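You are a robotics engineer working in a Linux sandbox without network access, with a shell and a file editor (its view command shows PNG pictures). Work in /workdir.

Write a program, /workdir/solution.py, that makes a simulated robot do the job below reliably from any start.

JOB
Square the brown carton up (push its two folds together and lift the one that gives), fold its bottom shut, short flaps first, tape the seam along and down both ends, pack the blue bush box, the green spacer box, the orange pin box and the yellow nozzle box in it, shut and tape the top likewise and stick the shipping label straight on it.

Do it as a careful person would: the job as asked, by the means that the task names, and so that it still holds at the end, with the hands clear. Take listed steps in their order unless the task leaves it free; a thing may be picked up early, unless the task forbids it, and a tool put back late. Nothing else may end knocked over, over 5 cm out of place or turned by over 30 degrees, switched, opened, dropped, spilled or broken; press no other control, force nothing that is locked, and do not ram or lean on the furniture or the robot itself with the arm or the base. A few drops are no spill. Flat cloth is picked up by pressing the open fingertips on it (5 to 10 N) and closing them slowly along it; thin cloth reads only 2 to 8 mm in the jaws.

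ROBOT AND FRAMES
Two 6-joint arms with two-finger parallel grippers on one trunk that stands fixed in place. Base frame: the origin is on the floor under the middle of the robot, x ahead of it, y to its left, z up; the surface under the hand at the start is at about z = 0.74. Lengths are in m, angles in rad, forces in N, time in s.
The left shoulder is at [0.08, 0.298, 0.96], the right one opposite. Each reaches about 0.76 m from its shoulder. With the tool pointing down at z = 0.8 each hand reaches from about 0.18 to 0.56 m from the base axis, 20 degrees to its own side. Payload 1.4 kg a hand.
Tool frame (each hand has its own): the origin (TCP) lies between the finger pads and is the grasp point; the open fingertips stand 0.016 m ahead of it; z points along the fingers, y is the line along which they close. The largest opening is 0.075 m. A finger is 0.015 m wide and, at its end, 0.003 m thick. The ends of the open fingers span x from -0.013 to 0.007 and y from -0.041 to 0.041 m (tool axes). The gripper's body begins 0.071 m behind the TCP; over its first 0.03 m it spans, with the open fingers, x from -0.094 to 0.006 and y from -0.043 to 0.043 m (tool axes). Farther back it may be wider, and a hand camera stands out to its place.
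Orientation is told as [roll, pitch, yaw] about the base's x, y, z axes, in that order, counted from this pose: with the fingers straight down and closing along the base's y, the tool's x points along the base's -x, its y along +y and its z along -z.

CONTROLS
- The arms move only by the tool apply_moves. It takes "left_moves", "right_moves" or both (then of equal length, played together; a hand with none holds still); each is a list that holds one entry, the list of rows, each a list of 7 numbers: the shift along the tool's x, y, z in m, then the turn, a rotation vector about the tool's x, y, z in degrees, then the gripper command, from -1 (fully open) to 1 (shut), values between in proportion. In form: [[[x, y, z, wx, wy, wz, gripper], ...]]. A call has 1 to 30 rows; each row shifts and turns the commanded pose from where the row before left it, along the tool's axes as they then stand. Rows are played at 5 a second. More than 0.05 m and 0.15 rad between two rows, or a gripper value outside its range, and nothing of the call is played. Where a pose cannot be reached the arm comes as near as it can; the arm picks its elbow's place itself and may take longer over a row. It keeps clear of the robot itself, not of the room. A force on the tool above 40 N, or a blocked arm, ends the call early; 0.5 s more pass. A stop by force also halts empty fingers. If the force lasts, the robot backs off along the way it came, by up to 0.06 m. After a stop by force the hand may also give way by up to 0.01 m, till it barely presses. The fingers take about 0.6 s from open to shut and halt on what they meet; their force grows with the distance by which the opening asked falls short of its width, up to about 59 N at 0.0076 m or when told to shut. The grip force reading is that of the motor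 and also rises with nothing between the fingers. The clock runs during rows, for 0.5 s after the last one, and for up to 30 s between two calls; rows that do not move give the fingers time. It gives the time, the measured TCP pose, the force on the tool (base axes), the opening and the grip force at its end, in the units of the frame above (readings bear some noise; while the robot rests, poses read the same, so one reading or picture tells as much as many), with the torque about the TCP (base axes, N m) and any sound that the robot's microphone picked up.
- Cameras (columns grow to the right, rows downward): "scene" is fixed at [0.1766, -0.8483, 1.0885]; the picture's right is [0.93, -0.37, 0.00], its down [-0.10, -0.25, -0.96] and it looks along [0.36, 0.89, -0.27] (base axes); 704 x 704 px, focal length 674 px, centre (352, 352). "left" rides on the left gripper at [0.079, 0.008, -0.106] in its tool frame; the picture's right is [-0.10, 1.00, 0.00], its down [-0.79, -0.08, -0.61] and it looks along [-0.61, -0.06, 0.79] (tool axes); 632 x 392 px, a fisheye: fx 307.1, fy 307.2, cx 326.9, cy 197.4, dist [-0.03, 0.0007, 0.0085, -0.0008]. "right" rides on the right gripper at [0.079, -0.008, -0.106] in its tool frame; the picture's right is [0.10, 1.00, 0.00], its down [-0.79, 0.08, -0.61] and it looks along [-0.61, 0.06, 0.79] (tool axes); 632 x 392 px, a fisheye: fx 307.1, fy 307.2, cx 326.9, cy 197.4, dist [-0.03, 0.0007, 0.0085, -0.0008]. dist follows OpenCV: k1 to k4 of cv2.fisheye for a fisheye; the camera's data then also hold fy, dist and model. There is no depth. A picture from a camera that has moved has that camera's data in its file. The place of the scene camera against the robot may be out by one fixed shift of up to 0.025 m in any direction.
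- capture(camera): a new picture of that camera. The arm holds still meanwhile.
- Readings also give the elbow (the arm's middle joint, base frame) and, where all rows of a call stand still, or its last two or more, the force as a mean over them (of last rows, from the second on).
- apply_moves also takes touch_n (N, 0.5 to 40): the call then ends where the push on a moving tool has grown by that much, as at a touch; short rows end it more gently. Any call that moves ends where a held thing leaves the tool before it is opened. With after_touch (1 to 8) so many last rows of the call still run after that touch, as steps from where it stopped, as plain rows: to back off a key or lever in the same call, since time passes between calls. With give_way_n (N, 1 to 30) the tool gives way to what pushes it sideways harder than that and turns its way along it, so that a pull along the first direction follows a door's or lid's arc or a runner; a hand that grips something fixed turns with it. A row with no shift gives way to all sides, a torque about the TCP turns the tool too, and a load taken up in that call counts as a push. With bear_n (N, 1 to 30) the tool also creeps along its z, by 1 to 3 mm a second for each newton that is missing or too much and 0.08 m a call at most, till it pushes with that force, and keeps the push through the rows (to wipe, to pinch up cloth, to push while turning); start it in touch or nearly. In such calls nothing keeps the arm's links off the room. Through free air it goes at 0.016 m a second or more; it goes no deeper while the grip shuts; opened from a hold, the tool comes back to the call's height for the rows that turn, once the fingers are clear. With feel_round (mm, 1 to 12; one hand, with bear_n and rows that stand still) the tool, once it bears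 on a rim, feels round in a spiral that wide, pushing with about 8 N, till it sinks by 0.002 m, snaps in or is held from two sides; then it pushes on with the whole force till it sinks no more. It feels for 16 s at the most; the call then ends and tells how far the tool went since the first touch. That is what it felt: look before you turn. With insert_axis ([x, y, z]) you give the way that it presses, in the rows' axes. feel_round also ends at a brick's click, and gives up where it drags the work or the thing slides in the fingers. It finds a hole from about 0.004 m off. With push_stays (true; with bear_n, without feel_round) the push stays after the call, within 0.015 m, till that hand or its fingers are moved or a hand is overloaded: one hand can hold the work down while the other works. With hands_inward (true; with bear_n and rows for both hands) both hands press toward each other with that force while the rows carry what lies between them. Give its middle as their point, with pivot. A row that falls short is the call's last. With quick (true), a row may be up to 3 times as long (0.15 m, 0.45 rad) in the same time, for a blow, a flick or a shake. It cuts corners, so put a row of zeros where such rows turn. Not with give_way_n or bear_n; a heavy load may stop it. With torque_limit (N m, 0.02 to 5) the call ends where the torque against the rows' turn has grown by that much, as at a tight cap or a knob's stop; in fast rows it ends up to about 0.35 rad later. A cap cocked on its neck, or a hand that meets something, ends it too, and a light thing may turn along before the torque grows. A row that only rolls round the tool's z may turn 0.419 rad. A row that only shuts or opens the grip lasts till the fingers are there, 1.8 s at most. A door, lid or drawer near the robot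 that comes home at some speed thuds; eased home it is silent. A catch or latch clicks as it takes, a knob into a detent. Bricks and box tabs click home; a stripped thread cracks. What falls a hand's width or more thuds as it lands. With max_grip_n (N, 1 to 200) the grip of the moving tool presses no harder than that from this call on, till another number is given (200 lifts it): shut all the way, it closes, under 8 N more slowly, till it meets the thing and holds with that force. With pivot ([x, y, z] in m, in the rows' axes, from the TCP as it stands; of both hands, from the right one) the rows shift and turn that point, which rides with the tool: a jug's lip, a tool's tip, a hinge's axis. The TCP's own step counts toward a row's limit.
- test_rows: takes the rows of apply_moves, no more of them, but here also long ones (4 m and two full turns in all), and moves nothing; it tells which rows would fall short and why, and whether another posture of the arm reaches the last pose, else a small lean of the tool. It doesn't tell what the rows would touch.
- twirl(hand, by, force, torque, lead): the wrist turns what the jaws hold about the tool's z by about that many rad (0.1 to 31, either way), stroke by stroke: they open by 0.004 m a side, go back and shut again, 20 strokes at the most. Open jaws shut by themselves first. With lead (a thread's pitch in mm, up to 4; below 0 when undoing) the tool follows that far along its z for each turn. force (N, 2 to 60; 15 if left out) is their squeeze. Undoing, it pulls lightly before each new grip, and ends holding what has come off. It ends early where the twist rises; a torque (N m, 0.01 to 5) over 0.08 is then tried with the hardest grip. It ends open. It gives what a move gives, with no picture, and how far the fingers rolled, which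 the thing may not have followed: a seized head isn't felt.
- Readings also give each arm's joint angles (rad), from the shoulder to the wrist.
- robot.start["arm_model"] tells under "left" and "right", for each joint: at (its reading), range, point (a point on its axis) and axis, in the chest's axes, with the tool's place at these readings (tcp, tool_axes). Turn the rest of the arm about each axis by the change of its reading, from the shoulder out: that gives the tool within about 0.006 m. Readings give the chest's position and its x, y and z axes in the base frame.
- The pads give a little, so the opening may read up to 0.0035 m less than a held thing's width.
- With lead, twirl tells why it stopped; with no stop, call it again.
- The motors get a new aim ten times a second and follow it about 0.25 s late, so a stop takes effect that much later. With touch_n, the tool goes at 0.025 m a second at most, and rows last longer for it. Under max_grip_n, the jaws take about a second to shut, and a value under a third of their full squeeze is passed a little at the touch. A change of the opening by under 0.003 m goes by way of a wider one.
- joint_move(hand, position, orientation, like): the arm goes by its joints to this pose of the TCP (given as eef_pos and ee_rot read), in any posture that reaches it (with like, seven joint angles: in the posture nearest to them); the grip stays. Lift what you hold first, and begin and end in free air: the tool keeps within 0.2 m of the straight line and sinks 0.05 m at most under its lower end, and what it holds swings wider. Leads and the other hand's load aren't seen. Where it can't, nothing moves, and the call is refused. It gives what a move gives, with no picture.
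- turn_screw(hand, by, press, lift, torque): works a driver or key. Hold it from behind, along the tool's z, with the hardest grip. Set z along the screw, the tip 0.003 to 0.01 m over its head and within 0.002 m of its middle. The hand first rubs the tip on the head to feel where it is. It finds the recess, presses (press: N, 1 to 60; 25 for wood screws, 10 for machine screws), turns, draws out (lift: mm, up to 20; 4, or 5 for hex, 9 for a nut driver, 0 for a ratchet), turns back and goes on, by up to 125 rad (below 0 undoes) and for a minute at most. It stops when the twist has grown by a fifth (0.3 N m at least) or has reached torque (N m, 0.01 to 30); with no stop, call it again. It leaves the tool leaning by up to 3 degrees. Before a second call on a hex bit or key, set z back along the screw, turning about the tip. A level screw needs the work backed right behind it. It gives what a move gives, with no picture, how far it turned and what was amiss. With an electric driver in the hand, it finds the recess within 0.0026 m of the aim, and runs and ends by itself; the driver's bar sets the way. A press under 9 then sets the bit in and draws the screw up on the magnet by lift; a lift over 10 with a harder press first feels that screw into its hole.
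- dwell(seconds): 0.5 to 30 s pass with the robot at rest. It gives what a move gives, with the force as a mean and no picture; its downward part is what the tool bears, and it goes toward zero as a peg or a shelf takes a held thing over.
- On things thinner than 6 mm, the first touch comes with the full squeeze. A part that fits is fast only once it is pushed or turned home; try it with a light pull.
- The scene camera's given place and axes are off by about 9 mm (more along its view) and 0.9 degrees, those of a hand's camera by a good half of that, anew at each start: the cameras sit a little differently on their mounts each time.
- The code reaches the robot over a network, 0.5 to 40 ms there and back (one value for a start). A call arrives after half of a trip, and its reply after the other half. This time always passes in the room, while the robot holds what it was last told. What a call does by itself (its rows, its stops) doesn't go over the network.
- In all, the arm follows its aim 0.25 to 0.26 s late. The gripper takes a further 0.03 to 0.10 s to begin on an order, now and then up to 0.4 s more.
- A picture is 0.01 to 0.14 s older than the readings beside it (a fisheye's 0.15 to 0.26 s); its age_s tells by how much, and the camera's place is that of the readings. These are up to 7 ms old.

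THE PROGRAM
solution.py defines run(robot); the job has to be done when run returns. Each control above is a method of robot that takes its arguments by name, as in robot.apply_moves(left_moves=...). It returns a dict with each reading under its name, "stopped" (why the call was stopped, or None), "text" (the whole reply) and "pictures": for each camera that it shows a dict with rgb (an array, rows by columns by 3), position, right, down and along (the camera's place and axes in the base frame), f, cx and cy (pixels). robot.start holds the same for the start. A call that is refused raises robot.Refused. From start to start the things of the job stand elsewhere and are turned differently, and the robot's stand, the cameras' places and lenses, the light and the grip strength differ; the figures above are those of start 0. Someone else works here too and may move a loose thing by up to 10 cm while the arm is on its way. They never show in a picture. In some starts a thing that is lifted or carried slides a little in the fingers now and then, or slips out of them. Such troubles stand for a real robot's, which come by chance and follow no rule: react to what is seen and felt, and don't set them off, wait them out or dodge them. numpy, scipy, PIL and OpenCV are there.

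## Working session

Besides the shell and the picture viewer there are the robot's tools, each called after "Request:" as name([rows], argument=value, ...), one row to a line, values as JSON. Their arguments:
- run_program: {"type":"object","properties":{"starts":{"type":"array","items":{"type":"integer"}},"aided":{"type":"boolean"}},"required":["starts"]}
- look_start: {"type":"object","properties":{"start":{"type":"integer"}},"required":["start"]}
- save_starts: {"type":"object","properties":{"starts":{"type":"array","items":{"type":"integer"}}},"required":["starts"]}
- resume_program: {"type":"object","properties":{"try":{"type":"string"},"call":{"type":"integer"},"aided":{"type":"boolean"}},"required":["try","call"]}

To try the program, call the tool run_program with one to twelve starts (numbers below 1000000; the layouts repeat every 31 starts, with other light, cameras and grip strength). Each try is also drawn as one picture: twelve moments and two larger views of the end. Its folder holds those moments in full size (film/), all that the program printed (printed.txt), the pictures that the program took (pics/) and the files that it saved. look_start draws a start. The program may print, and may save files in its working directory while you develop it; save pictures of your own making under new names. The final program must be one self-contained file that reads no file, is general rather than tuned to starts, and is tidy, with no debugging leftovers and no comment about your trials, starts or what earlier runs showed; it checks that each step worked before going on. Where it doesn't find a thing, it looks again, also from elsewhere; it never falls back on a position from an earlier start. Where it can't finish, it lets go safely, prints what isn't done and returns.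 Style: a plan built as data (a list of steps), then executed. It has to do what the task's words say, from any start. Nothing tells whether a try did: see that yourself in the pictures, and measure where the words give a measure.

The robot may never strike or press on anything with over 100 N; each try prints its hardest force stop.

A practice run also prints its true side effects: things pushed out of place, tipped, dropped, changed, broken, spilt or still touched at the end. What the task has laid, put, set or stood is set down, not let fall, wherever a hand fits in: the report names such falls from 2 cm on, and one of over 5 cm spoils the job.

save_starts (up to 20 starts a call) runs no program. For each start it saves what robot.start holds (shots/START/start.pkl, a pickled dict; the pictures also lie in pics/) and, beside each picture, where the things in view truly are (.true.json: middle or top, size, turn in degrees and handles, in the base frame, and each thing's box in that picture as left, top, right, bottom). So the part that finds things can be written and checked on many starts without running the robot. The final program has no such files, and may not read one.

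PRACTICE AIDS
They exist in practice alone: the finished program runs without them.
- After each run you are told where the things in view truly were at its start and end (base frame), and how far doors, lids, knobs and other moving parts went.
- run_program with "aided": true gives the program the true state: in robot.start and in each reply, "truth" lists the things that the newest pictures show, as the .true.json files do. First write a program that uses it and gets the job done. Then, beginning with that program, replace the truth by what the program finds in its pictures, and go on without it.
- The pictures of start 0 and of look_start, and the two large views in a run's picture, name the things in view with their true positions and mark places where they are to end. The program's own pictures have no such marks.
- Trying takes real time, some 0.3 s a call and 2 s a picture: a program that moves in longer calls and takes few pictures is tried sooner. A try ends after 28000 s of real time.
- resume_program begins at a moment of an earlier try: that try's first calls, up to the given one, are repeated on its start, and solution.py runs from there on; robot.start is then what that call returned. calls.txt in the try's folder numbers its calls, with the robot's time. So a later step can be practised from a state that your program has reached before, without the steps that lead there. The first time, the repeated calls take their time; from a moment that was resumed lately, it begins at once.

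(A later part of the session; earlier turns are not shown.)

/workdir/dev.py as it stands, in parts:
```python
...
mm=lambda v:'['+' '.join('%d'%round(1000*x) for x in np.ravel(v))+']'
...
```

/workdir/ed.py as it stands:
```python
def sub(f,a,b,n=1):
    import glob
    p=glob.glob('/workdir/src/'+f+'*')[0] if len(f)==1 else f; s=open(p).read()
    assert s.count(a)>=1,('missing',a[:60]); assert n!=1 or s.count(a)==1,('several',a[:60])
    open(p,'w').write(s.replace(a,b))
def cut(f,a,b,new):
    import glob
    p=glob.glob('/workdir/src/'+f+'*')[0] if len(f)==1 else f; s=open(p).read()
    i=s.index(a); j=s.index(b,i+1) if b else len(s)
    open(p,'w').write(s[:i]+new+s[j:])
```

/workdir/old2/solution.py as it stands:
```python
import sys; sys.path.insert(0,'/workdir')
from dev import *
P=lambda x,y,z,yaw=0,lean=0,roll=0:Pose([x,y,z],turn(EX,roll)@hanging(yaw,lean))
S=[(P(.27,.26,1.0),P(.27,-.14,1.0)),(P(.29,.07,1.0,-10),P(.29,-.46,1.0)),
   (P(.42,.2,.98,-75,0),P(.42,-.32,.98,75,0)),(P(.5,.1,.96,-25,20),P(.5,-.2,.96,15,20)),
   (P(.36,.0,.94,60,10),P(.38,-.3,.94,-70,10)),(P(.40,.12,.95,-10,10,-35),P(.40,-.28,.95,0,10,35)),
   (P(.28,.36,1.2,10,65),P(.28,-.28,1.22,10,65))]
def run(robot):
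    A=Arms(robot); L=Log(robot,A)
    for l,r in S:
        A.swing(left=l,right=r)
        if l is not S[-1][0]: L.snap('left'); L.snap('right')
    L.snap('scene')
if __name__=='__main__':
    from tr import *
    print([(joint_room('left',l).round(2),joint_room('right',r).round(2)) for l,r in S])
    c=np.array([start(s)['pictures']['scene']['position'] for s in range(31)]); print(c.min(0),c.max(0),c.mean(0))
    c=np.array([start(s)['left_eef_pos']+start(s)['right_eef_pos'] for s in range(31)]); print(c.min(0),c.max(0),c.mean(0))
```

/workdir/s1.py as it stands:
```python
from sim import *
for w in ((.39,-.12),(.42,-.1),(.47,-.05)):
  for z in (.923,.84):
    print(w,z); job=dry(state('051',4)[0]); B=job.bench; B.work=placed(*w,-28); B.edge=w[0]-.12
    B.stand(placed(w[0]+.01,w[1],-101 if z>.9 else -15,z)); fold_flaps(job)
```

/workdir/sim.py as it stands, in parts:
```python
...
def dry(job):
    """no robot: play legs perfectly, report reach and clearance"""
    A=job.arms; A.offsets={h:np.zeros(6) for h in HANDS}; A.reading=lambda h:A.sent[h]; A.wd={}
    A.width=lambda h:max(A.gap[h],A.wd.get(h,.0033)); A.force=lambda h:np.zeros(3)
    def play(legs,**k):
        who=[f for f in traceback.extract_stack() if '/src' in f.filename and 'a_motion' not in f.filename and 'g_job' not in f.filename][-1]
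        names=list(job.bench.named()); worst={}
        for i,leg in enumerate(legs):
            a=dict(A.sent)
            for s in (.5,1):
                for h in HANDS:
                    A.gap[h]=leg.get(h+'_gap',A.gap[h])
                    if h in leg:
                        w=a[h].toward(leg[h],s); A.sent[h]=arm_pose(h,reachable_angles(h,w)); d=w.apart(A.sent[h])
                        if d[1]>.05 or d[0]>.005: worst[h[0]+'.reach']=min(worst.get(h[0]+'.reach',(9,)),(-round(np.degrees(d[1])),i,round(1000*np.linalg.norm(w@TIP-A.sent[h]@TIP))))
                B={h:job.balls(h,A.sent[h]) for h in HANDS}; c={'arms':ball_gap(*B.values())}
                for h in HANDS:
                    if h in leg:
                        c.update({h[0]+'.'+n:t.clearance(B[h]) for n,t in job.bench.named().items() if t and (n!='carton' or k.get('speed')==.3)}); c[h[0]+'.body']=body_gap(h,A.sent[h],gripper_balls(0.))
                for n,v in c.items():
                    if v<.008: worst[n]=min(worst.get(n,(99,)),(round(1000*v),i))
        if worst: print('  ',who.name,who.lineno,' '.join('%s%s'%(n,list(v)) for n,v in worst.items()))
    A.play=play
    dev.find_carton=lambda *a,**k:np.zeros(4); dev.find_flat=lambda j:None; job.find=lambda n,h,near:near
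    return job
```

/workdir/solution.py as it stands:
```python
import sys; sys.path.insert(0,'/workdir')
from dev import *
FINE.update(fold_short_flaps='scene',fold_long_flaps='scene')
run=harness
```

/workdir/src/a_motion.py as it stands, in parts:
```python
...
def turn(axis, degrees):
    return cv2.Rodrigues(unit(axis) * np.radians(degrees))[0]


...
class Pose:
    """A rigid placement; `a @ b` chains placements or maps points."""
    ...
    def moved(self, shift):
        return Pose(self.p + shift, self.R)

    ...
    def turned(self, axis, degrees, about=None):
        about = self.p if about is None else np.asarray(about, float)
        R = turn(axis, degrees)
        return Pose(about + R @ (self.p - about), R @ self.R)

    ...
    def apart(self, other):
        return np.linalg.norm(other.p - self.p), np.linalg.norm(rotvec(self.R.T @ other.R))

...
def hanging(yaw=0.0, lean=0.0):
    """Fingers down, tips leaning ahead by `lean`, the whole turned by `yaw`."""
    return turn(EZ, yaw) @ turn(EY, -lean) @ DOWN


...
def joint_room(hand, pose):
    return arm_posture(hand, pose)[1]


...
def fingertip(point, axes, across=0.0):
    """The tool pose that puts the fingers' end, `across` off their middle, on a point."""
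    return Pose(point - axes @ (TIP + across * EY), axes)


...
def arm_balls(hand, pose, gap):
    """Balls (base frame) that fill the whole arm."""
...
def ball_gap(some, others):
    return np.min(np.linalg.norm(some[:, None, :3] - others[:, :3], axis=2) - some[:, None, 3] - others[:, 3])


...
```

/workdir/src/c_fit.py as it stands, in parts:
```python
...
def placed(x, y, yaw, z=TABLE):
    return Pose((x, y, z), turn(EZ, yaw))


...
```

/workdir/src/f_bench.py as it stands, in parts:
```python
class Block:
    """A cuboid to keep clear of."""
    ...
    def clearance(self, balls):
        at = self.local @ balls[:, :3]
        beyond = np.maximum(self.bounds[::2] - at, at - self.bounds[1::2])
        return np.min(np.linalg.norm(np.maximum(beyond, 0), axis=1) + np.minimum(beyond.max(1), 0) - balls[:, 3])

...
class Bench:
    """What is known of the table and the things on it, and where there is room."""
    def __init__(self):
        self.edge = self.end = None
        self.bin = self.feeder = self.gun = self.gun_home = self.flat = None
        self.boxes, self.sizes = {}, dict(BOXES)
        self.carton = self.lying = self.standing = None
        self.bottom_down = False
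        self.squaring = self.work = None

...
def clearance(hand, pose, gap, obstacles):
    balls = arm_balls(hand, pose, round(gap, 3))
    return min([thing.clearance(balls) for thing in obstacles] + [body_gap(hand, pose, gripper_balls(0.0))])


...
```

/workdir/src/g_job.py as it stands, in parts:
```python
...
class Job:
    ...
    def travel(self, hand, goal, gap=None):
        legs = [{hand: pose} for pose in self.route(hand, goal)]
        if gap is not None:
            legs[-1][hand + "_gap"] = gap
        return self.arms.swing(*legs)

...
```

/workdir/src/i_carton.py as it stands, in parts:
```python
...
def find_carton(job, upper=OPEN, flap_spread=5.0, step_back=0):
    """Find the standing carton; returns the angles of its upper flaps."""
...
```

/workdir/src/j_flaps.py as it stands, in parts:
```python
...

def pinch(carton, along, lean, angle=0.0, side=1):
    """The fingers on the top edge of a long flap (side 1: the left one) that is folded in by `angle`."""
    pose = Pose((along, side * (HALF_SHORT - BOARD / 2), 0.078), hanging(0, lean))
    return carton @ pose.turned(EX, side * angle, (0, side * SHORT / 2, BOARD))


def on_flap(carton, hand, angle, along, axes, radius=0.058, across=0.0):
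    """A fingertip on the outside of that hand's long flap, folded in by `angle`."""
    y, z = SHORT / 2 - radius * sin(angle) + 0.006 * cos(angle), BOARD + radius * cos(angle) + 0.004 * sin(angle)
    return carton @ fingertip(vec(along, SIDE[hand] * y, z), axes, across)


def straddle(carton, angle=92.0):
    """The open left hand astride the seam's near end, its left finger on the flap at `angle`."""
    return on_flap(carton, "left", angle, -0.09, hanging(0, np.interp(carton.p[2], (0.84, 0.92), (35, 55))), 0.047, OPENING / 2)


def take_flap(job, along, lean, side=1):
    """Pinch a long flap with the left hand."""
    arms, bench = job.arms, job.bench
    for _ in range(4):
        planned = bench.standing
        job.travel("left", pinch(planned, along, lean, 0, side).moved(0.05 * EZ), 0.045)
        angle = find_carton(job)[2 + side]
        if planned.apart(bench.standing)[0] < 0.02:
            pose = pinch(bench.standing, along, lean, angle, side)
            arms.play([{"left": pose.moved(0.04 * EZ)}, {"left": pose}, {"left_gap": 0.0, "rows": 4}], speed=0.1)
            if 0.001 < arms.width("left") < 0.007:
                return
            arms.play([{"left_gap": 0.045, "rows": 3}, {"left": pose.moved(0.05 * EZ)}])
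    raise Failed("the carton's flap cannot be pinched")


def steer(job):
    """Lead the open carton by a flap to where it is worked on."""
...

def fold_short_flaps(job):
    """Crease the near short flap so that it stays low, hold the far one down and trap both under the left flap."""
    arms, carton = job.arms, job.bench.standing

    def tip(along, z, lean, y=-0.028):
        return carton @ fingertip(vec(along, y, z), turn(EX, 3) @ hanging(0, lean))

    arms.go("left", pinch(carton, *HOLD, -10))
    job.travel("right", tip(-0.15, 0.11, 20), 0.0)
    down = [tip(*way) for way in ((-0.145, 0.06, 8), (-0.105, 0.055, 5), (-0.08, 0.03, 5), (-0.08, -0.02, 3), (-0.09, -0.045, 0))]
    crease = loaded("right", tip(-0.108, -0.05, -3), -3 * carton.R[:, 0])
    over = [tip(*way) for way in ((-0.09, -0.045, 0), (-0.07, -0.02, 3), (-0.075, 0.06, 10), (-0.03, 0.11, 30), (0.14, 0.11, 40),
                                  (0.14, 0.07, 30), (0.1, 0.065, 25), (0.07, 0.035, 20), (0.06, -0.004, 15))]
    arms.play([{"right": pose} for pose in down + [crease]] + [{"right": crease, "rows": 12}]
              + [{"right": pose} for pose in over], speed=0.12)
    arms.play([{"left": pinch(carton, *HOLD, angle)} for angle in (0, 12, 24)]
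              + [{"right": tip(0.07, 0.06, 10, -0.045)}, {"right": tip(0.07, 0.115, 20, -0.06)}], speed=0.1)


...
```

View /workdir/m.png

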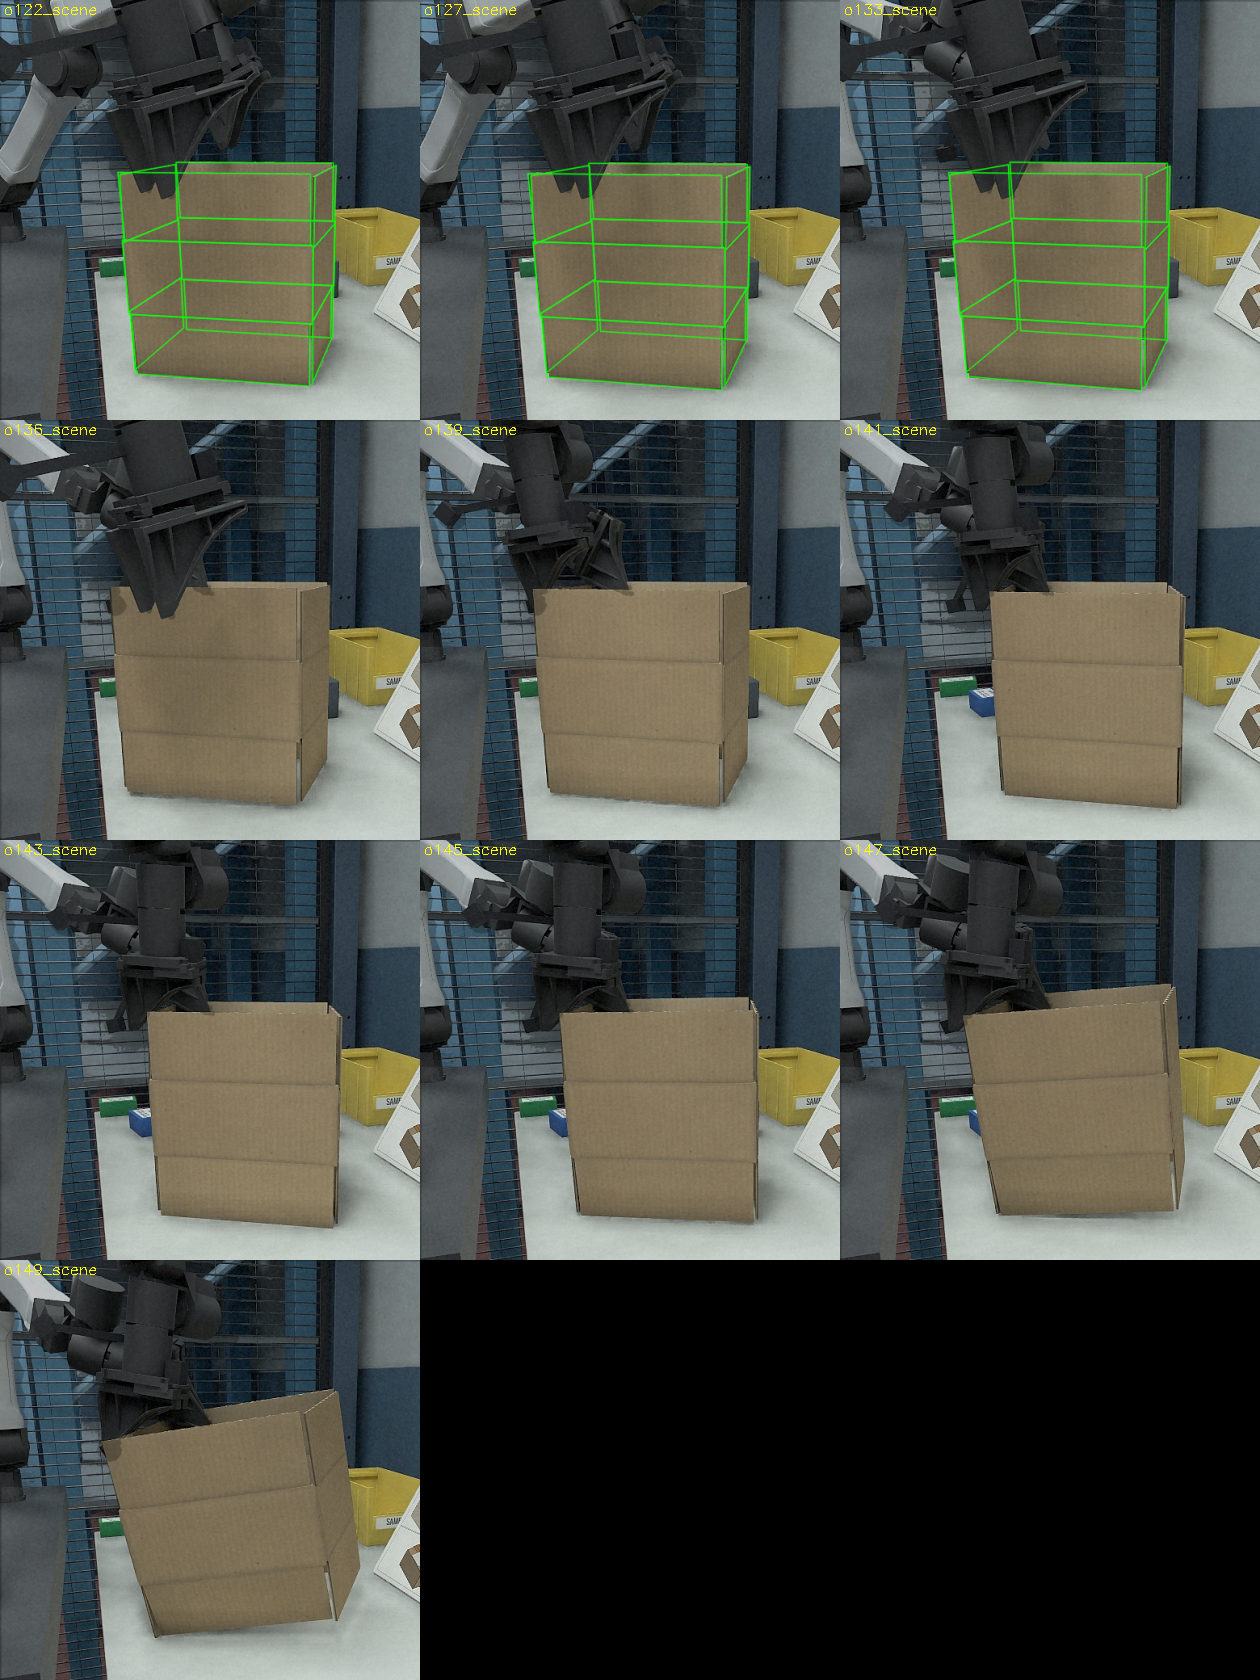

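```bash
cd /workdir && for r in 025 026 027 028 029; do echo "=== $r"; cat runs/$r*/solution.py | grep -v "^import\|^from" | sed '/__main__/,$d' | cut -c1-220; cut -c1-170 runs/$r*/printed.txt | head -14; done; cut -c1-170 runs/030*/printed.txt;  cut -c1-170 runs/031*/printed.txt
```

```text
=== 025
C=Pose([.415,-.087,.923],turn(EZ,-17))
def fl(b,r=.06):
    c,n=np.cos(np.radians(b)),np.sin(np.radians(b))
    return C@fingertip(vec(-(.085-r*n+.006*c),-.03,.0035+r*c+.004*n),hanging(30,np.interp(b,[0,90],[50,25])))
def run(robot):
    A=Arms(robot); L=Log(robot,A)
    H=C@fingertip(vec(.03,.117,.002),turn(EX,-30)@hanging(0,10))
    A.play([dict(right=A.aim['right'].moved([-.03,-.04,.05]),left=H.moved([0,0,.06])),dict(right=fl(-20).moved([0,0,.05])),dict(right=fl(-20),left=H),dict(left=loaded('left',H,vec(0,0,-10)))]); L.show(); L.carton()
    for b in (10,20,30,45,60,75,90,105):
        A.go('right',fl(b),speed=.05); L.carton('at %d F%s'%(b,A.force('right')))
    L.snap('scene')
    A.go('right',fl(60),fl(20),fl(0)); L.carton('  rest')
    L.snap('scene')
UNREACH left [0.476 0.025 0.998] (array([0.41 , 1.056, 0.24 , 1.584, 1.082, 0.225]), np.float64(-0.15819581302934638))
   NOTE left hand out of reach, approached as far as the arm can: row 2 (row 2: the arm can't take that pose from this posture; short by 0.007 m and 0.017 rad)
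 t=95 |l p[ 472   23 1001] e[ -4 -13  78] r[-6 -2  1] F[-4  1 -1] w0.0 |r p[ 326 -228 1046] e[  39 -142   55] r[ 33  27 -22] F[-1  1 -2] w0.0 
 c[0.333, -0.059, 0.876] t90 bbf=0 btf=0 bw=91 fbf=0 ftf=1 lbf=67 ltf=1 lw=89 rbf=69 rw=89
at 10 F[-0.5  0.7  0.8] c[0.333, -0.059, 0.876] t90 bbf=0 btf=0 bw=91 fbf=0 lbf=67 ltf=1 lw=89 rbf=69 rtf=0 rw=89
at 20 F[-2.   1.  -1.4] c[0.333, -0.059, 0.876] t90 bbf=0 btf=0 bw=91 fbf=0 lbf=67 ltf=1 lw=89 rbf=69 rtf=0 rw=89
at 30 F[-2.   1.1 -1.7] c[0.333, -0.059, 0.876] t90 bbf=0 btf=0 bw=91 fbf=0 lbf=67 ltf=1 lw=89 rbf=69 rtf=0 rw=89
at 45 F[-1.9  1.3 -1.3] c[0.333, -0.059, 0.876] t90 bbf=0 btf=0 bw=91 fbf=0 lbf=67 ltf=1 lw=89 rbf=69 rtf=0 rw=89
at 60 F[-0.9 -0.7  1.1] c[0.333, -0.059, 0.876] t90 bbf=0 btf=0 bw=91 fbf=0 lbf=67 ltf=1 lw=89 rbf=69 rtf=0 rw=89
at 75 F[-2.6  0.3 -1.1] c[0.333, -0.059, 0.876] t90 bbf=0 btf=0 bw=91 fbf=0 lbf=67 ltf=1 lw=89 rbf=69 rtf=0 rw=89
at 90 F[-1.6  0.2 -1.2] c[0.333, -0.059, 0.876] t90 bbf=0 btf=0 bw=91 fbf=0 lbf=67 ltf=1 lw=89 rbf=69 rtf=0 rw=89
at 105 F[ 1.3 -1.4  0.7] c[0.333, -0.059, 0.876] t90 bbf=0 bw=91 fbf=0 ftf=1 lbf=67 ltf=1 lw=89 rbf=69 rtf=0 rw=89
  rest c[0.333, -0.059, 0.876] t90 bbf=0 btf=0 bw=91 fbf=0 lbf=67 ltf=1 lw=89 rbf=69 rtf=0 rw=89
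=== 026
C=Pose([.415,-.087,.923],turn(EZ,-17))
def fl(b,r=.06):
    c,n=np.cos(np.radians(b)),np.sin(np.radians(b))
    return C@fingertip(vec(-(.085-r*n+.006*c),-.03,.0035+r*c+.004*n),hanging(30,np.interp(b,[0,90],[50,25])))
def run(robot):
    A=Arms(robot); L=Log(robot,A)
    H=C@fingertip(vec(.03,.117,.002),turn(EX,-30)@hanging(0,10))
    A.play([dict(right=A.aim['right'].moved([-.03,-.04,.05]),left=H.moved([0,0,.06])),dict(right=fl(-20).moved([0,0,.05])),dict(right=fl(-20),left=H),dict(left=loaded('left',H,vec(0,0,-10)))]); L.show(); L.carton()
    for b in (10,20,30,45,60,75,90,105):
        A.go('right',fl(b),speed=.05); L.carton('at %d F%s'%(b,A.force('right')))
    L.snap('scene')
    A.go('right',fl(60),fl(20),fl(0)); L.carton('  rest')
    L.snap('scene')
 t=97 |l p[476  35 924] e[ 1 -1  1] r[0 0 0] F[ 7 -3  2] w0.0 |r p[283 -86 991] e[-3  0  1] r[0 0 0] F[-1  1  0] w0.0 
 c[0.333, -0.059, 0.876] t90 bbf=0 btf=0 bw=91 fbf=0 ftf=1 lbf=67 lw=89 rbf=69 rtf=0 rw=89
at 10 F[-1.6 -0.6 -0.7] c[0.335, -0.059, 0.876] t90 bbf=0 btf=0 bw=92 fbf=0 ftf=1 lbf=67 lw=88 rbf=69 rtf=0 rw=88
at 20 F[-2.7 -1.6 -2.2] c[0.342, -0.067, 0.876] t90 bbf=0 btf=0 bw=92 fbf=0 ftf=1 lbf=67 lw=88 rbf=69 rtf=0 rw=88
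at 30 F[-1.8 -1.2 -1.9] c[0.349, -0.076, 0.876] t90 bbf=0 btf=0 bw=92 fbf=0 ftf=1 lbf=67 lw=88 rbf=69 rtf=0 rw=88
at 45 F[-2.  -0.1 -1.5] c[0.364, -0.081, 0.876] t90 in[0.45, -0.096, 0.921] y-100.0 bbf=0 btf=0 bw=92 fbf=1 ftf=1 lbf=67 lw=88 rbf=69 rw=88
at 60 F[0.  1.1 0.4] c[0.381, -0.085, 0.876] t90 in[0.467, -0.099, 0.921] y-99.0 bbf=0 btf=1 bw=92 fbf=1 ftf=1 lbf=67 lw=88 rbf=69 rw=88
at 75 F[-3.6 -1.3  3.2] c[0.395, -0.087, 0.876] t90 in[0.481, -0.1, 0.921] y-98.0 bbf=0 btf=1 bw=92 fbf=2 ftf=-0 lbf=67 lw=88 rbf=69 rw=88
at 90 F[-2.7 -1.4  1.9] c[0.413, -0.093, 0.876] t90 in[0.499, -0.101, 0.921] y-96.0 bbf=0 bw=92 fbf=2 ftf=-1 lbf=67 lw=88 rbf=69 rtf=0 rw=88
at 105 F[-1.  -0.7  6.7] c[0.423, -0.093, 0.876] t90 bbf=0 btf=2 bw=92 fbf=2 ftf=-2 lbf=67 lw=88 rbf=69 rtf=0 rw=88
  rest c[0.422, -0.093, 0.876] t90 bbf=0 btf=2 bw=92 fbf=1 ftf=-1 lbf=67 lw=88 rbf=69 rw=88
=== 027
C=Pose([.415,-.087,.923],turn(EZ,73)); D=Pose([.41,-.14,.923],turn(EZ,-8))
g=Pose([-.07,-.087,.07],hanging(0,35))
def fl(D,h,b):
    s=SIDE[h]; c,n=np.cos(np.radians(b)),np.sin(np.radians(b)); r=np.interp(b,[0,90],[.065,.045])
    return D@fingertip(vec(0,s*(.085-r*n+.007*c),.0035+r*c+.004*n),turn(EX,-s*np.interp(b,[0,90],[45,35]))@hanging(0,25))
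def run(robot):
    A=Arms(robot); L=Log(robot,A)
    A.play([dict(left=A.aim['left'].moved([-.03,.08,.05]),right=A.aim['right'].moved([0,-.03,.06]))])
    A.swing(right=(C@g).moved([0,0,.06]),right_gap=.05); A.go('right',C@g,speed=.1); A.go('right',gap=0); L.carton()
    A.go('right',*[C.toward(D,t)@g for t in np.linspace(0,1,10)],speed=.1,spin=30); L.carton(); L.show()
    A.go('right',gap=.04); A.go('right',A.aim['right'].moved([0,0,.06])); L.carton(); L.snap('scene')
    E=true_carton(A); print(E.p,E.yaw)
    two=lambda b:{h:fl(E,h,b) for h in HANDS}
    A.swing(**{h:p.moved([0,SIDE[h]*.01,.05]) for h,p in two(-20).items()},right_gap=0); A.play([two(-20)])
    for b in (0,10,20,30,45,60,75,90,105):
        A.play([two(b)],speed=.05); L.carton('%d F%s%s'%(b,A.force('left').round(),A.force('right').round()))
    L.snap('scene')
    A.play([two(60),two(20)]); L.carton('  rest')
    L.snap('scene')
 c[0.331, -0.057, 0.876] t90 bbf=1 btf=0 bw=91 fbf=0 ftf=1 lbf=67 lw=89 rbf=69 rtf=0 rw=89
 c[0.425, -0.05, 0.877] t90 bbf=-2 btf=0 bw=92 fbf=0 ftf=1 lbf=67 lw=88 rbf=69 rtf=0 rw=88
 t=106 |l p[ 398  108 1052] e[ 2 -1  0] r[0 0 0] F[ 1 -1 -1] w0.0 |r p[ 328 -215  993] e[-1  1  0] r[0 0 1] F[-2 -3 -2] w2.7 
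 c[0.425, -0.05, 0.876] t90 bbf=-2 btf=0 bw=92 fbf=0 ftf=1 lbf=67 lw=88 rbf=69 rtf=0 rw=88
[ 0.409 -0.135  0.923] -8.030226023860976
0 F[-3.  1. -1.][ 0. -0. -0.] c[0.425, -0.05, 0.876] t90 bbf=-0 btf=0 bw=92 fbf=0 ftf=1 ltf=1 lw=88 rbf=69 rtf=0 rw=88
10 F[ 5. -0.  0.][ 0. -1.  0.] c[0.425, -0.046, 0.876] t90 bbf=2 btf=0 bw=92 fbf=2 ftf=1 ltf=1 lw=88 rbf=69 rtf=0 rw=88
20 F[-2.  8. -1.][-0. -8.  2.] c[0.425, -0.046, 0.876] t90 bbf=6 btf=0 bw=90 fbf=6 ftf=1 ltf=1 lw=90 rbf=69 rtf=0 rw=90
30 F[-1. 13.  4.][ -5. -12.   3.] c[0.425, -0.045, 0.876] t90 bbf=6 btf=-0 bw=90 fbf=6 ftf=1 ltf=1 lw=90 rbf=69 rtf=0 rw=90
45 F[ 2. 17.  9.][ -7. -19.   9.] c[0.426, -0.043, 0.876] t90 bbf=6 btf=-1 bw=90 fbf=6 ftf=3 ltf=1 lw=90 rbf=69 rtf=0 rw=90
60 F[-1. 21. 10.][ -6. -21.  13.] c[0.426, -0.041, 0.876] t90 bbf=6 btf=-3 bw=90 fbf=6 ftf=4 ltf=1 lw=90 rbf=69 rtf=0 rw=90
75 F[-2. 24. 14.][ -6. -23.  13.] c[0.426, -0.04, 0.876] t90 bbf=6 btf=-3 bw=90 fbf=3 ftf=4 ltf=1 lw=90 rbf=69 rtf=0 rw=90
90 F[-2. 26. 23.][ -8. -24.  15.] c[0.426, -0.044, 0.876] t90 bbf=3 btf=-0 bw=90 fbf=2 ftf=2 ltf=1 lw=90 rbf=69 rtf=0 rw=90
   NOTE stopped in row 2 (left hand): the force on the tool passed its limit at 48 N (the readings are from after the stop); the commanded pose is now the measured one
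=== 028
C=Pose([.415,-.087,.923],turn(EZ,-17))
P=lambda u,z:C@fingertip(vec(-.025,-.12+u,z),hanging(0,3))
def run(robot):
    A=Arms(robot); L=Log(robot,A); a=lambda:ang(A,'right bottom flap')
    A.play([dict(left=A.aim['left'].moved([-.03,.08,.05]),right=P(.02,.05),right_gap=.06)])
    A.go('right',P(.02,-.045),speed=.08); print(a())
    watch(A,'right bottom flap',[15])
    A.go('right',P(.02,.04)); print('rest',a())
    for g in (.035,.025,.018,.012,.006):
        A.go('right',P(.02,-.045),speed=.1,gap=.06)
        A.play([dict(right=P(w/2-.0035,-.045),right_gap=w) for w in np.linspace(.055,g,5)],max_grip_n=15); o=a(); L.show(str(o)+' %.1f'%A.last['right_grip_force'],['right'])
        A.go('right',P(.02,-.04),P(.02,.04),gap=.06); print('rest',a())
    L.snap('scene'); watch(A,'right bottom flap',[5,20]); L.carton()
127.8
watch right bottom flap [15] [127.8, 128.0]
rest 78.1
   NOTE stopped in row 5 (right hand): the force on the tool passed its limit at 51 N (the readings are from after the stop); the commanded pose is now the measured one
   NOTE stopped in row 3 (right hand): the force on the tool passed its limit at 55 N (the readings are from after the stop); the commanded pose is now the measured one
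98.1 0.0 t=122 |r p[ 330 -187  934] e[0 0 0] r[0 0 0] F[-2 -1  1] w62.3 stopped in row 3 (right hand): the force on the tool passed its limit at 55 N (the readings are fr
rest 92.6
142.7 2.5 t=126 |r p[ 359 -178  895] e[3 7 1] r[ 2  0 -1] F[2 0 6] w36.8 
rest 79.6
143.7 3.1 t=131 |r p[ 357 -180  895] e[2 9 1] r[ 2  0 -1] F[0 0 7] w35.9 
rest 96.4
139.2 2.0 t=135 |r p[ 358 -181  895] e[ 4 10  1] r[ 3  0 -1] F[3 1 7] w41.2 
rest 81.3
142.4 2.1 t=140 |r p[ 355 -183  894] e[ 2 11  0] r[ 3  0 -1] F[1 0 8] w38.2 
=== 029
C=Pose([.415,-.087,.923],turn(EZ,-17))
P=lambda u,z:C@fingertip(vec(-.015,-.12+u,z),hanging(0,-5))
def run(robot):
    A=Arms(robot); L=Log(robot,A); a=lambda:ang(A,'right bottom flap')
    A.play([dict(left=A.aim['left'].moved([-.03,.08,.05]),right=P(.02,.05),right_gap=.05)])
    for g in (.022,.014,.006):
        A.go('right',P(.015,-.035),speed=.08,gap=.05); L.show(str(a()),['right'])
        A.play([dict(right=P(w/2-.0035,-.035),right_gap=w,rows=3) for w in np.linspace(.04,g,3)]); o=a(); L.show(str(o)+' %.1f'%A.last['right_grip_force'],['right'])
        A.go('right',P(.015,-.03),P(.015,.05),gap=.05); print('rest',a())
    L.carton()
105.3 t=103 |r p[ 340 -196  926] e[-30 -13  22] r[-3  6  0] F[ 1 -5 32] w49.9 
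112.5 6.4 t=105 |r p[ 334 -212  926] e[-33 -22  22] r[-6  7  1] F[ 2 -5 32] w22.7 
rest 78.1
   NOTE stopped in row 6 (right hand): the force on the tool passed its limit at 40 N (the readings are from after the stop); the commanded pose is now the measured one
115.0 t=108 |r p[ 402 -184  936] e[0 0 0] r[0 0 0] F[-2  1  5] w49.7 stopped in row 6 (right hand): the force on the tool passed its limit at 40 N (the readings are from 
130.0 0.0 t=111 |r p[ 370 -192  904] e[ 4  2 -1] r[0 0 0] F[3 2 2] w14.4 
rest 94.7
124.9 t=114 |r p[ 369 -184  905] e[-1 -2  1] r[0 0 0] F[1 0 2] w50.4 
117.7 0.1 t=116 |r p[ 367 -197  904] e[2 0 0] r[0 0 0] F[2 0 1] w6.6 
rest 94.9
 c[0.31, -0.143, 0.876] t90 in[0.393, -0.168, 0.921] y-107.0 bbf=-1 bw=92 fbf=0 ftf=4 lbf=75 lw=88 rbf=95 rtf=-1 rw=88
 c[0.425, -0.04, 0.877] t90 bbf=-1 btf=0 bw=92 fbf=1 ftf=1 lbf=67 lw=88 rbf=69 rtf=0 rw=88
143.0 t=116 |r p[ 323 -140  895] e[8 2 1] r[ 0 -2  0] F[ 0 -1  1] w0.0 
160.6 t=117 |r p[ 308 -139  888] e[11  0 -1] r[ 0 -3  0] F[5 0 2] w0.0 
172.0 t=118 |r p[ 295 -141  890] e[16  1 -3] r[ 0 -4  0] F[5 0 1] w0.0 
172.0 t=119 |r p[ 291 -143  891] e[27  1 -6] r[ 0 -6  0] F[ 7 -1  1] w0.0 
172.0 t=120 |r p[ 284 -144  892] e[ 43   2 -14] r[  0 -11   1] F[11 -2  4] w0.0 
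rest c[0.422, -0.044, 0.877] t90 bbf=-1 btf=1 bw=92 fbf=0 ftf=0 ltf=1 lw=88 rtf=0 rw=88
 c[0.425, -0.033, 0.876] t90 bbf=-1 btf=0 bw=92 fbf=1 ftf=0 lbf=95 ltf=1 lw=88 rbf=98 rw=88
 c[0.426, -0.037, 0.878] t91 bbf=-1 btf=1 bw=92 fbf=20 ftf=0 lbf=95 ltf=1 lw=88 rbf=98 rw=88
 t=128 |l p[320 -48 986] e[3 1 0] r[-1  0  1] F[-2  5  2] w2.6 |r p[ 448 -167  933] e[-3  0  2] r[-1  0  0] F[-1  0  3] w0.0 
 c[0.427, -0.038, 0.879] t91 bbf=-1 btf=1 bw=92 fbf=35 lbf=95 ltf=1 lw=88 rbf=98 rtf=0 rw=88
 t=129 |l p[318 -60 979] e[3 3 0] r[-1  0  1] F[-2  3  3] w2.6 |r p[ 448 -168  934] e[-3 -1  2] r[-1  0  0] F[0 0 3] w0.0 
 c[0.428, -0.044, 0.878] t91 bbf=-1 btf=2 bw=92 fbf=65 ftf=0 lbf=90 lw=88 rbf=98 rtf=0 rw=88
 t=131 |l p[315 -82 957] e[3 3 2] r[-1 -1  1] F[-2  1  3] w2.6 |r p[ 406 -249 1068] e[-1  2  2] r[-1  0  0] F[2 0 2] w0.0 
 c[0.42, -0.003, 0.886] t93 bbf=10 btf=-4 bw=92 fbf=67 ftf=0 lbf=89 lw=88 rbf=98 rtf=0 rw=88
 t=134 |l p[315 -65 962] e[ 3 20  7] r[ 3 -3  6] F[-2  7  0] w2.6 |r p[ 433 -183  945] e[ 12 -20   2] r[-6 -4 -2] F[  2 -10  10] w0.0 
```

```bash
cd /workdir && cut -c1-170 runs/032*/printed.txt; python3 - <<'E'
from ed import *
cut('j','HOLD = ','def take_flap','''def pinch(carton, along, lean, angle=0.0, side=1):
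    """The fingers on the top edge of a long flap (side 1: the left one) that is folded in by `angle`."""
    pose = Pose((along, side * (HALF_SHORT - BOARD / 2), 0.078), hanging(0, lean))
    return carton @ pose.turned(EX, side * angle, (0, side * SHORT / 2, BOARD))


def flap_contact(angle, radius):
    """How far inward of its hinge and above it a fingertip lies on the outside of a flap."""
    return radius * sin(angle) - 0.0065 * cos(angle), radius * cos(angle) + 0.004 * sin(angle)


def on_short_flap(carton, hand, angle):
    """The left hand works on the near short flap, the right hand in line with it on the far one."""
    inward, z = flap_contact(angle, np.interp(angle, (45, 110), (0.064, 0.036)))
    if hand == "left":
        axes = turn(EX, -6) @ hanging(0, np.interp(angle, (0, 90), (22, 12)))
    else:
        axes = turn(EY, np.interp(angle, (0, 45), (0, -8))) @ hanging(90, np.interp(angle, (45, 110), (28, 16)))
    return carton @ fingertip(vec(SIDE[hand] * (inward - LONG / 2), -0.028, z), axes)


def on_long_flap(carton, hand, angle):
    inward, z = flap_contact(angle, np.interp(angle, (45, 90), (0.06, 0.05)))
    axes = turn(EX, -SIDE[hand] * 45) @ hanging(0, 20)
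    return carton @ fingertip(vec(-0.01, SIDE[hand] * (SHORT / 2 - inward), BOARD + z), axes)


def straddle(carton, z=0.0075):
    """The open left hand astride the near end of the seam."""
    return carton @ fingertip(vec(-0.09, 0, z), hanging(0, np.interp(carton.p[2], (0.84, 0.92), (35, 55))))


''')
cut('j','def fold_short_flaps',None,'''def fold_pair(job, contact, angles, seconds):
    """Fold two opposite flaps, one with each hand so that the pushes balance, and hold them till the creases set."""
    arms, bench = job.arms, job.bench
    for _ in range(4):
        carton = bench.standing
        for h in HANDS:
            job.travel(h, contact(carton, h, -25).moved(0.05 * EZ), 0.0)
        find_carton(job, bench.flaps)
        if carton.apart(bench.standing)[0] < 0.015:
            break
    legs = [{h: contact(bench.standing, h, angle) for h in HANDS} for angle in (-25, *angles)]
    back = [legs[-2], legs[-3], legs[-4], {h: legs[-4][h].moved(0.07 * EZ) for h in HANDS}]
    arms.play(legs + [{**legs[-1], "rows": 5 * seconds}] + back, speed=0.08)


def fold_flaps(job):
    steer(job)
    fold_pair(job, on_short_flap, (0, 20, 45, 70, 90, 110, 128), 5)
    job.bench.flaps = (90, 0, 90, 0)
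    fold_pair(job, on_long_flap, (0, 20, 40, 60, 78, 94), 5)
''')
sub('f','self.bottom_down = False','self.bottom_down, self.flaps = False, (0, 0, 0, 0)')
E
python3 s1.py
```

```text
 c[0.426, -0.065, 0.885] t91 in[0.406, -0.15, 0.928] y168.0 bbf=-1 btf=10 bw=92 fbf=76 ftf=0 lbf=89 rbf=102 rtf=0 rw=88
 c[0.412, -0.05, 0.876] t90 in[0.399, -0.136, 0.921] y172.0 bbf=-1 bw=88 fbf=38 ftf=0 lbf=84 lw=92 rbf=98 rtf=0 rw=92
[ 0.402 -0.137  0.923] -8.229516562394906
 c[0.416, -0.048, 0.876] t90 in[0.403, -0.134, 0.921] y172.0 bbf=81 btf=-1 bw=88 fbf=90 ftf=3 lbf=90 lw=92 rbf=98 rw=92
 t=144 |l p[ 384 -102  947] e[ 4 -6  9] r[-1 -1 -1] F[0 1 6] w0.0 |r p[ 370 -168  943] e[1 2 6] r[ 1 -1  0] F[ 0 -2  5] w0.0 
 c[0.417, -0.05, 0.876] t90 in[0.405, -0.135, 0.921] y172.0 bbf=39 btf=-1 bw=90 fbf=44 ftf=2 lbf=87 lw=90 rbf=98 rw=90
[ 0.405 -0.136  0.923] -7.7969911102346146
 c[0.413, -0.076, 0.876] t90 in[0.406, -0.163, 0.921] y176.0 bbf=38 bw=90 fbf=44 ftf=-2 lbf=87 rbf=98 rtf=0 rw=90
 t=151 |l p[ 307 -118  946] e[13  2 11] r[ 2 -4  0] F[ 0 -1 11] w75.0 |r p[ 400 -459  898] e[ 0  1 -2] r[0 0 0] F[0 0 1] w60.3 
 c[0.386, -0.07, 0.876] t90 in[0.382, -0.157, 0.921] y178.0 bbf=38 bw=90 fbf=45 ftf=-1 lbf=87 rbf=129 rtf=0 rw=90
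 t=152 |l p[ 288 -113  924] e[ 7 -3  3] r[ 0 -2  1] F[0 4 2] w75.0 |r p[ 400 -459  898] e[ 0  1 -2] r[0 0 0] F[0 0 1] w60.3 
Traceback (most recent call last):
  File "solution.py", line 23, in run
    K=true_carton(A); print(K.p,K.yaw)
  File "/workdir/dev.py", line 65, in true_carton
    l,r=vec(*T['left wall']['centre']),vec(*T['right wall']['centre']); d=l-r
             ~^^^^^^^^^^^^^
KeyError: 'left wall'
(0.39, -0.12) 0.923Traceback (most recent call last):
  File "/workdir/s1.py", line 5, in <module>
    B.stand(placed(w[0]+.01,w[1],-101 if z>.9 else -15,z)); fold_flaps(job)
                                                            ~~~~~~~~~~^^^^^
  File "/workdir/src/j_flaps.py", line 92, in fold_flaps
    fold_pair(job, on_short_flap, (0, 20, 45, 70, 90, 110, 128), 5)
    ~~~~~~~~~^^^^^^^^^^^^^^^^^^^^^^^^^^^^^^^^^^^^^^^^^^^^^^^^^^^^^^
  File "/workdir/src/j_flaps.py", line 82, in fold_pair
    find_carton(job, bench.flaps)
                     ^^^^^^^^^^^
AttributeError: 'Bench' object has no attribute 'flaps'. Did you mean: 'flat'?
```

```bash
cd /workdir && python3 - <<'E'
from ed import *
sub('sim.py','    A.play=play\n','    A.play=play\n    for k,v in vars(Bench()).items(): vars(job.bench).setdefault(k,v)\n')
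E
python3 s1.py; echo "import sys; sys.path.insert(0,'/workdir')
from dev import *
FINE.update(fold_pair='scene')
run=harness" > solution.py
```

```text
(0.39, -0.12) 0.923
   fold_pair 87 arms[-14, 5] l.reach[-5, 12, 0]
   fold_pair 81 r.carton[5, 0]
(0.39, -0.12) 0.84
   fold_pair 87 arms[-14, 5]
   fold_pair 81 arms[-6, 0]
   fold_pair 81 r.carton[5, 0]
(0.42, -0.1) 0.923
   fold_pair 87 arms[-14, 5] l.reach[-5, 12, 0]
   fold_pair 81 r.carton[5, 0]
(0.42, -0.1) 0.84
   fold_pair 87 arms[-14, 5]
   fold_pair 81 arms[-5, 0]
   fold_pair 81 r.carton[5, 0]
(0.47, -0.05) 0.923
   fold_pair 87 r.reach[-8, 0, 0] arms[-12, 5] l.reach[-5, 12, 0]
   fold_pair 81 r.carton[6, 0]
   fold_pair 87 l.reach[-5, 11, 0]
(0.47, -0.05) 0.84
   fold_pair 87 arms[-12, 5]
   fold_pair 81 arms[-1, 0]
   fold_pair 81 r.carton[5, 0]
```

```bash
cd /workdir && cat > s2.py <<'E'
from sim import *
def flapgap(C,B):
    return min(Block(C,(-.12,.12,s*.087-.002,s*.087+.002,-.09,.0895)).clearance(B) for s in (1,-1))
for w in ((.39,-.12),(.47,-.05)):
  C=placed(*w,-28,.923)
  for ll,rt,ry,rl in product((12,25,35),(0,8),(90,70),(20,)):
    o=[]
    for a in (-25,0,45,70,90,128):
        i,z=flap_contact(a,np.interp(a,(45,110),(.064,.036)))
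        L=C@fingertip(vec(i-.12,-.028,z),turn(EX,-6)@hanging(0,ll)); Rr=C@fingertip(vec(.12-i,-.028,z),turn(EY,rt)@hanging(ry,rl))
        LB,RB=arm_balls('left',L,0.),arm_balls('right',Rr,0.)
        o.append((ball_gap(LB,RB),flapgap(C,LB),flapgap(C,RB),joint_room('left',L)/10,joint_room('right',Rr)/10))
    o=np.array(o); print(w,ll,rt,ry,rl,mm(o.min(0)),mm(o[:,4]))
E
python3 s2.py
```

```text
(0.39, -0.12) 12 0 90 20 [7 21 17 3 11] [11 17 35 46 53 60]
(0.39, -0.12) 12 0 70 20 [-2 21 11 3 25] [25 28 44 55 62 69]
(0.39, -0.12) 12 8 90 20 [32 21 16 3 -26] [-26 -9 18 30 37 43]
(0.39, -0.12) 12 8 70 20 [25 21 11 3 -5] [-5 6 28 40 47 53]
(0.39, -0.12) 25 0 90 20 [43 21 17 50 11] [11 17 35 46 53 60]
(0.39, -0.12) 25 0 70 20 [36 21 11 50 25] [25 28 44 55 62 69]
(0.39, -0.12) 25 8 90 20 [55 21 16 50 -26] [-26 -9 18 30 37 43]
(0.39, -0.12) 25 8 70 20 [50 21 11 50 -5] [-5 6 28 40 47 53]
(0.39, -0.12) 35 0 90 20 [62 20 17 74 11] [11 17 35 46 53 60]
(0.39, -0.12) 35 0 70 20 [60 20 11 74 25] [25 28 44 55 62 69]
(0.39, -0.12) 35 8 90 20 [76 20 16 74 -26] [-26 -9 18 30 37 43]
(0.39, -0.12) 35 8 70 20 [71 20 11 74 -5] [-5 6 28 40 47 53]
(0.47, -0.05) 12 0 90 20 [6 21 17 4 -96] [-96 -73 -13 14 23 27]
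(0.47, -0.05) 12 0 70 20 [-1 21 11 4 -81] [-81 -59 -1 25 35 39]
(0.47, -0.05) 12 8 90 20 [29 21 16 4 -138] [-138 -113 -47 -20 -10 -8]
(0.47, -0.05) 12 8 70 20 [23 21 11 4 -122] [-122 -98 -35 -8 2 4]
(0.47, -0.05) 25 0 90 20 [44 21 17 54 -96] [-96 -73 -13 14 23 27]
(0.47, -0.05) 25 0 70 20 [39 21 11 54 -81] [-81 -59 -1 25 35 39]
(0.47, -0.05) 25 8 90 20 [55 21 16 54 -138] [-138 -113 -47 -20 -10 -8]
(0.47, -0.05) 25 8 70 20 [50 21 11 54 -122] [-122 -98 -35 -8 2 4]
(0.47, -0.05) 35 0 90 20 [62 20 17 81 -96] [-96 -73 -13 14 23 27]
(0.47, -0.05) 35 0 70 20 [60 20 11 81 -81] [-81 -59 -1 25 35 39]
(0.47, -0.05) 35 8 90 20 [76 20 16 81 -138] [-138 -113 -47 -20 -10 -8]
(0.47, -0.05) 35 8 70 20 [71 20 11 81 -122] [-122 -98 -35 -8 2 4]
```

```bash
cd /workdir && python3 - <<'E'
from ed import *
cut('j','    if hand == "left":\n        axes = turn(EX, -6)','    return carton @ fingertip(vec(SIDE','''    axes = turn(EX, -6) @ hanging(0, 25) if hand == "left" else hanging(75, np.interp(angle, (0, 70), (32, 20)))
''')
E
python3 s1.py
```

```text
(0.39, -0.12) 0.923
   fold_pair 78 l.carton[7, 0]
   fold_pair 78 r.carton[7, 0]
(0.39, -0.12) 0.84
   fold_pair 84 l.body[4, 0]
   fold_pair 78 r.carton[7, 0]
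(0.42, -0.1) 0.923
   fold_pair 78 l.carton[7, 0]
   fold_pair 78 r.carton[7, 0]
(0.42, -0.1) 0.84
   fold_pair 78 r.carton[7, 0]
(0.47, -0.05) 0.923
   fold_pair 84 r.reach[-5, 12, 0]
   fold_pair 78 r.carton[5, 0]
   fold_pair 84 l.reach[-5, 11, 0]
(0.47, -0.05) 0.84
   fold_pair 78 r.carton[7, 0]
```

Request:
resume_program(try="052_start1", call=128, aided=true)

```text
start 1: the program ran to its end; ended at 243 s after 54 calls; force stops 1, the hardest at 44 N; side effects: pk carton is still touched; pk carton back is still touched; picture: runs/053_start1/film.png
truly, at the start (base frame, m): brown carton middle [0.4, -0.095, 0.742], turned -90.0 degrees; blue bush box middle [0.31, 0.274, 0.759], turned 6.0 degrees; brown carton inside top [0.355, -0.095, 0.828], turned -90.0 degrees; green spacer box middle [0.295, 0.195, 0.757], turned -87.0 degrees; orange pin box middle [0.35, 0.132, 0.755], turned 84.0 degrees; yellow nozzle box middle [0.468, 0.174, 0.758], turned -122.0 degrees; shipping label middle [0.57, 0.155, 0.815], turned -90.0 degrees; brown carton left bottom flap middle [0.31, -0.06, 0.749], turned to 0.0 degrees (shut 90.0, open 0.0); brown carton front bottom flap middle [0.306, -0.095, 0.742], turned to 0.0 degrees (shut 90.0, open 0.0); brown carton left wall middle [0.4, -0.06, 0.749], turned to 2.0 degrees (shut 90.0, open 0.0); brown carton back bottom flap middle [0.306, -0.265, 0.752], turned to 0.0 degrees (shut 90.0, open 0.0); brown carton back wall middle [0.4, -0.265, 0.752], turned to 178.0 degrees (shut 90.0, open 0.0); brown carton left top flap middle [0.49, -0.06, 0.749], turned to 0.0 degrees (shut 90.0, open 0.0); brown carton front top flap middle [0.494, -0.095, 0.742], turned to 0.0 degrees (shut 90.0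, open 0.0); brown carton right bottom flap middle [0.31, -0.3, 0.745], turned to -0.0 degrees (shut 90.0, open 0.0); notes bin middle [0.47, 0.365, 0.802], turned -90.0 degrees
truly, at the end (base frame, m): brown carton middle [0.311, -0.162, 0.876], turned -36.0 degrees; orange pin box middle [0.35, 0.132, 0.755], turned 84.0 degrees; yellow nozzle box middle [0.468, 0.174, 0.758], turned -122.0 degrees; shipping label middle [0.57, 0.155, 0.815], turned -90.0 degrees; brown carton back bottom flap middle [0.42, -0.028, 0.97], turned to 1.3 degrees (shut 90.0, open 0.0); brown carton front bottom flap middle [0.31, -0.163, 0.97], turned to -1.3 degrees (shut 90.0, open 0.0); brown carton back wall middle [0.421, -0.027, 0.876], turned to 92.8 degrees (shut 90.0, open 0.0); brown carton left bottom flap middle [0.299, -0.048, 0.938], turned to 69.5 degrees (shut 90.0, open 0.0); brown carton right bottom flap middle [0.451, -0.157, 0.963], turned to 22.7 degrees (shut 90.0, open 0.0); brown carton left wall middle [0.268, -0.022, 0.876], turned to 87.2 degrees (shut 90.0, open 0.0); brown carton back top flap middle [0.42, -0.028, 0.783], turned to 2.1 degrees (shut 90.0, open 0.0); brown carton front top flap middle [0.309, -0.165, 0.783], turned to -4.8 degrees (shut 90.0, open 0.0); brown carton right wall middle [0.464, -0.167, 0.876], turned to 87.2 degrees (shut 90.0, open 0.0); brown carton left top flap middle [0.268, -0.022, 0.786], turned to -0.0 degrees (shut 90.0, open 0.0); brown carton right top flap middle [0.464, -0.167, 0.786], turned to -0.0 degrees (shut 90.0, open 0.0); label feeder middle [0.596, 0.155, 0.777], turned -90.0 degrees
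truly, parts that move: brown carton left bottom flap turns from 90 (shut) to 0 (open) degrees: 0 at the start, 0 to 118.5 on the way, 69.5 at the end; brown carton front bottom flap turns from 90 (shut) to 0 (open) degrees: 0 at the start, -10.1 to 2.9 on the way, -1.3 at the end; brown carton left wall turns from 90 (shut) to 0 (open) degrees: 2 at the start, 2 to 89.6 on the way, 87.2 at the end; brown carton back bottom flap turns from 90 (shut) to 0 (open) degrees: 0 at the start, -3.7 to 3 on the way, 1.3 at the end; brown carton back wall turns from 90 (shut) to 0 (open) degrees: 178 at the start, 90.4 to 178 on the way, 92.8 at the end; brown carton left top flap turns from 90 (shut) to 0 (open) degrees: 0 at the start, 0 to 0 on the way, -0 at the end; brown carton front top flap turns from 90 (shut) to 0 (open) degrees: 0 at the start, -4.8 to 2.1 on the way, -4.8 at the end; brown carton right bottom flap turns from 90 (shut) to 0 (open) degrees: -0 at the start, -0 to 49 on the way, 22.7 at the end
from 052_start1/state_05_128_199.1.pk 0.0006
  NOTE #180 t242 fold_flaps:91>fold_pair:84 stopped in row 2 (right hand): the force on the tool passed its limit at 44 N (the readings are from after the stop); the commande
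ok 5 fold_flaps #182 t243 c[311 -162 876] t90 btf=2 ftf=-5 lbf=70 rbf=23 rw=87
```

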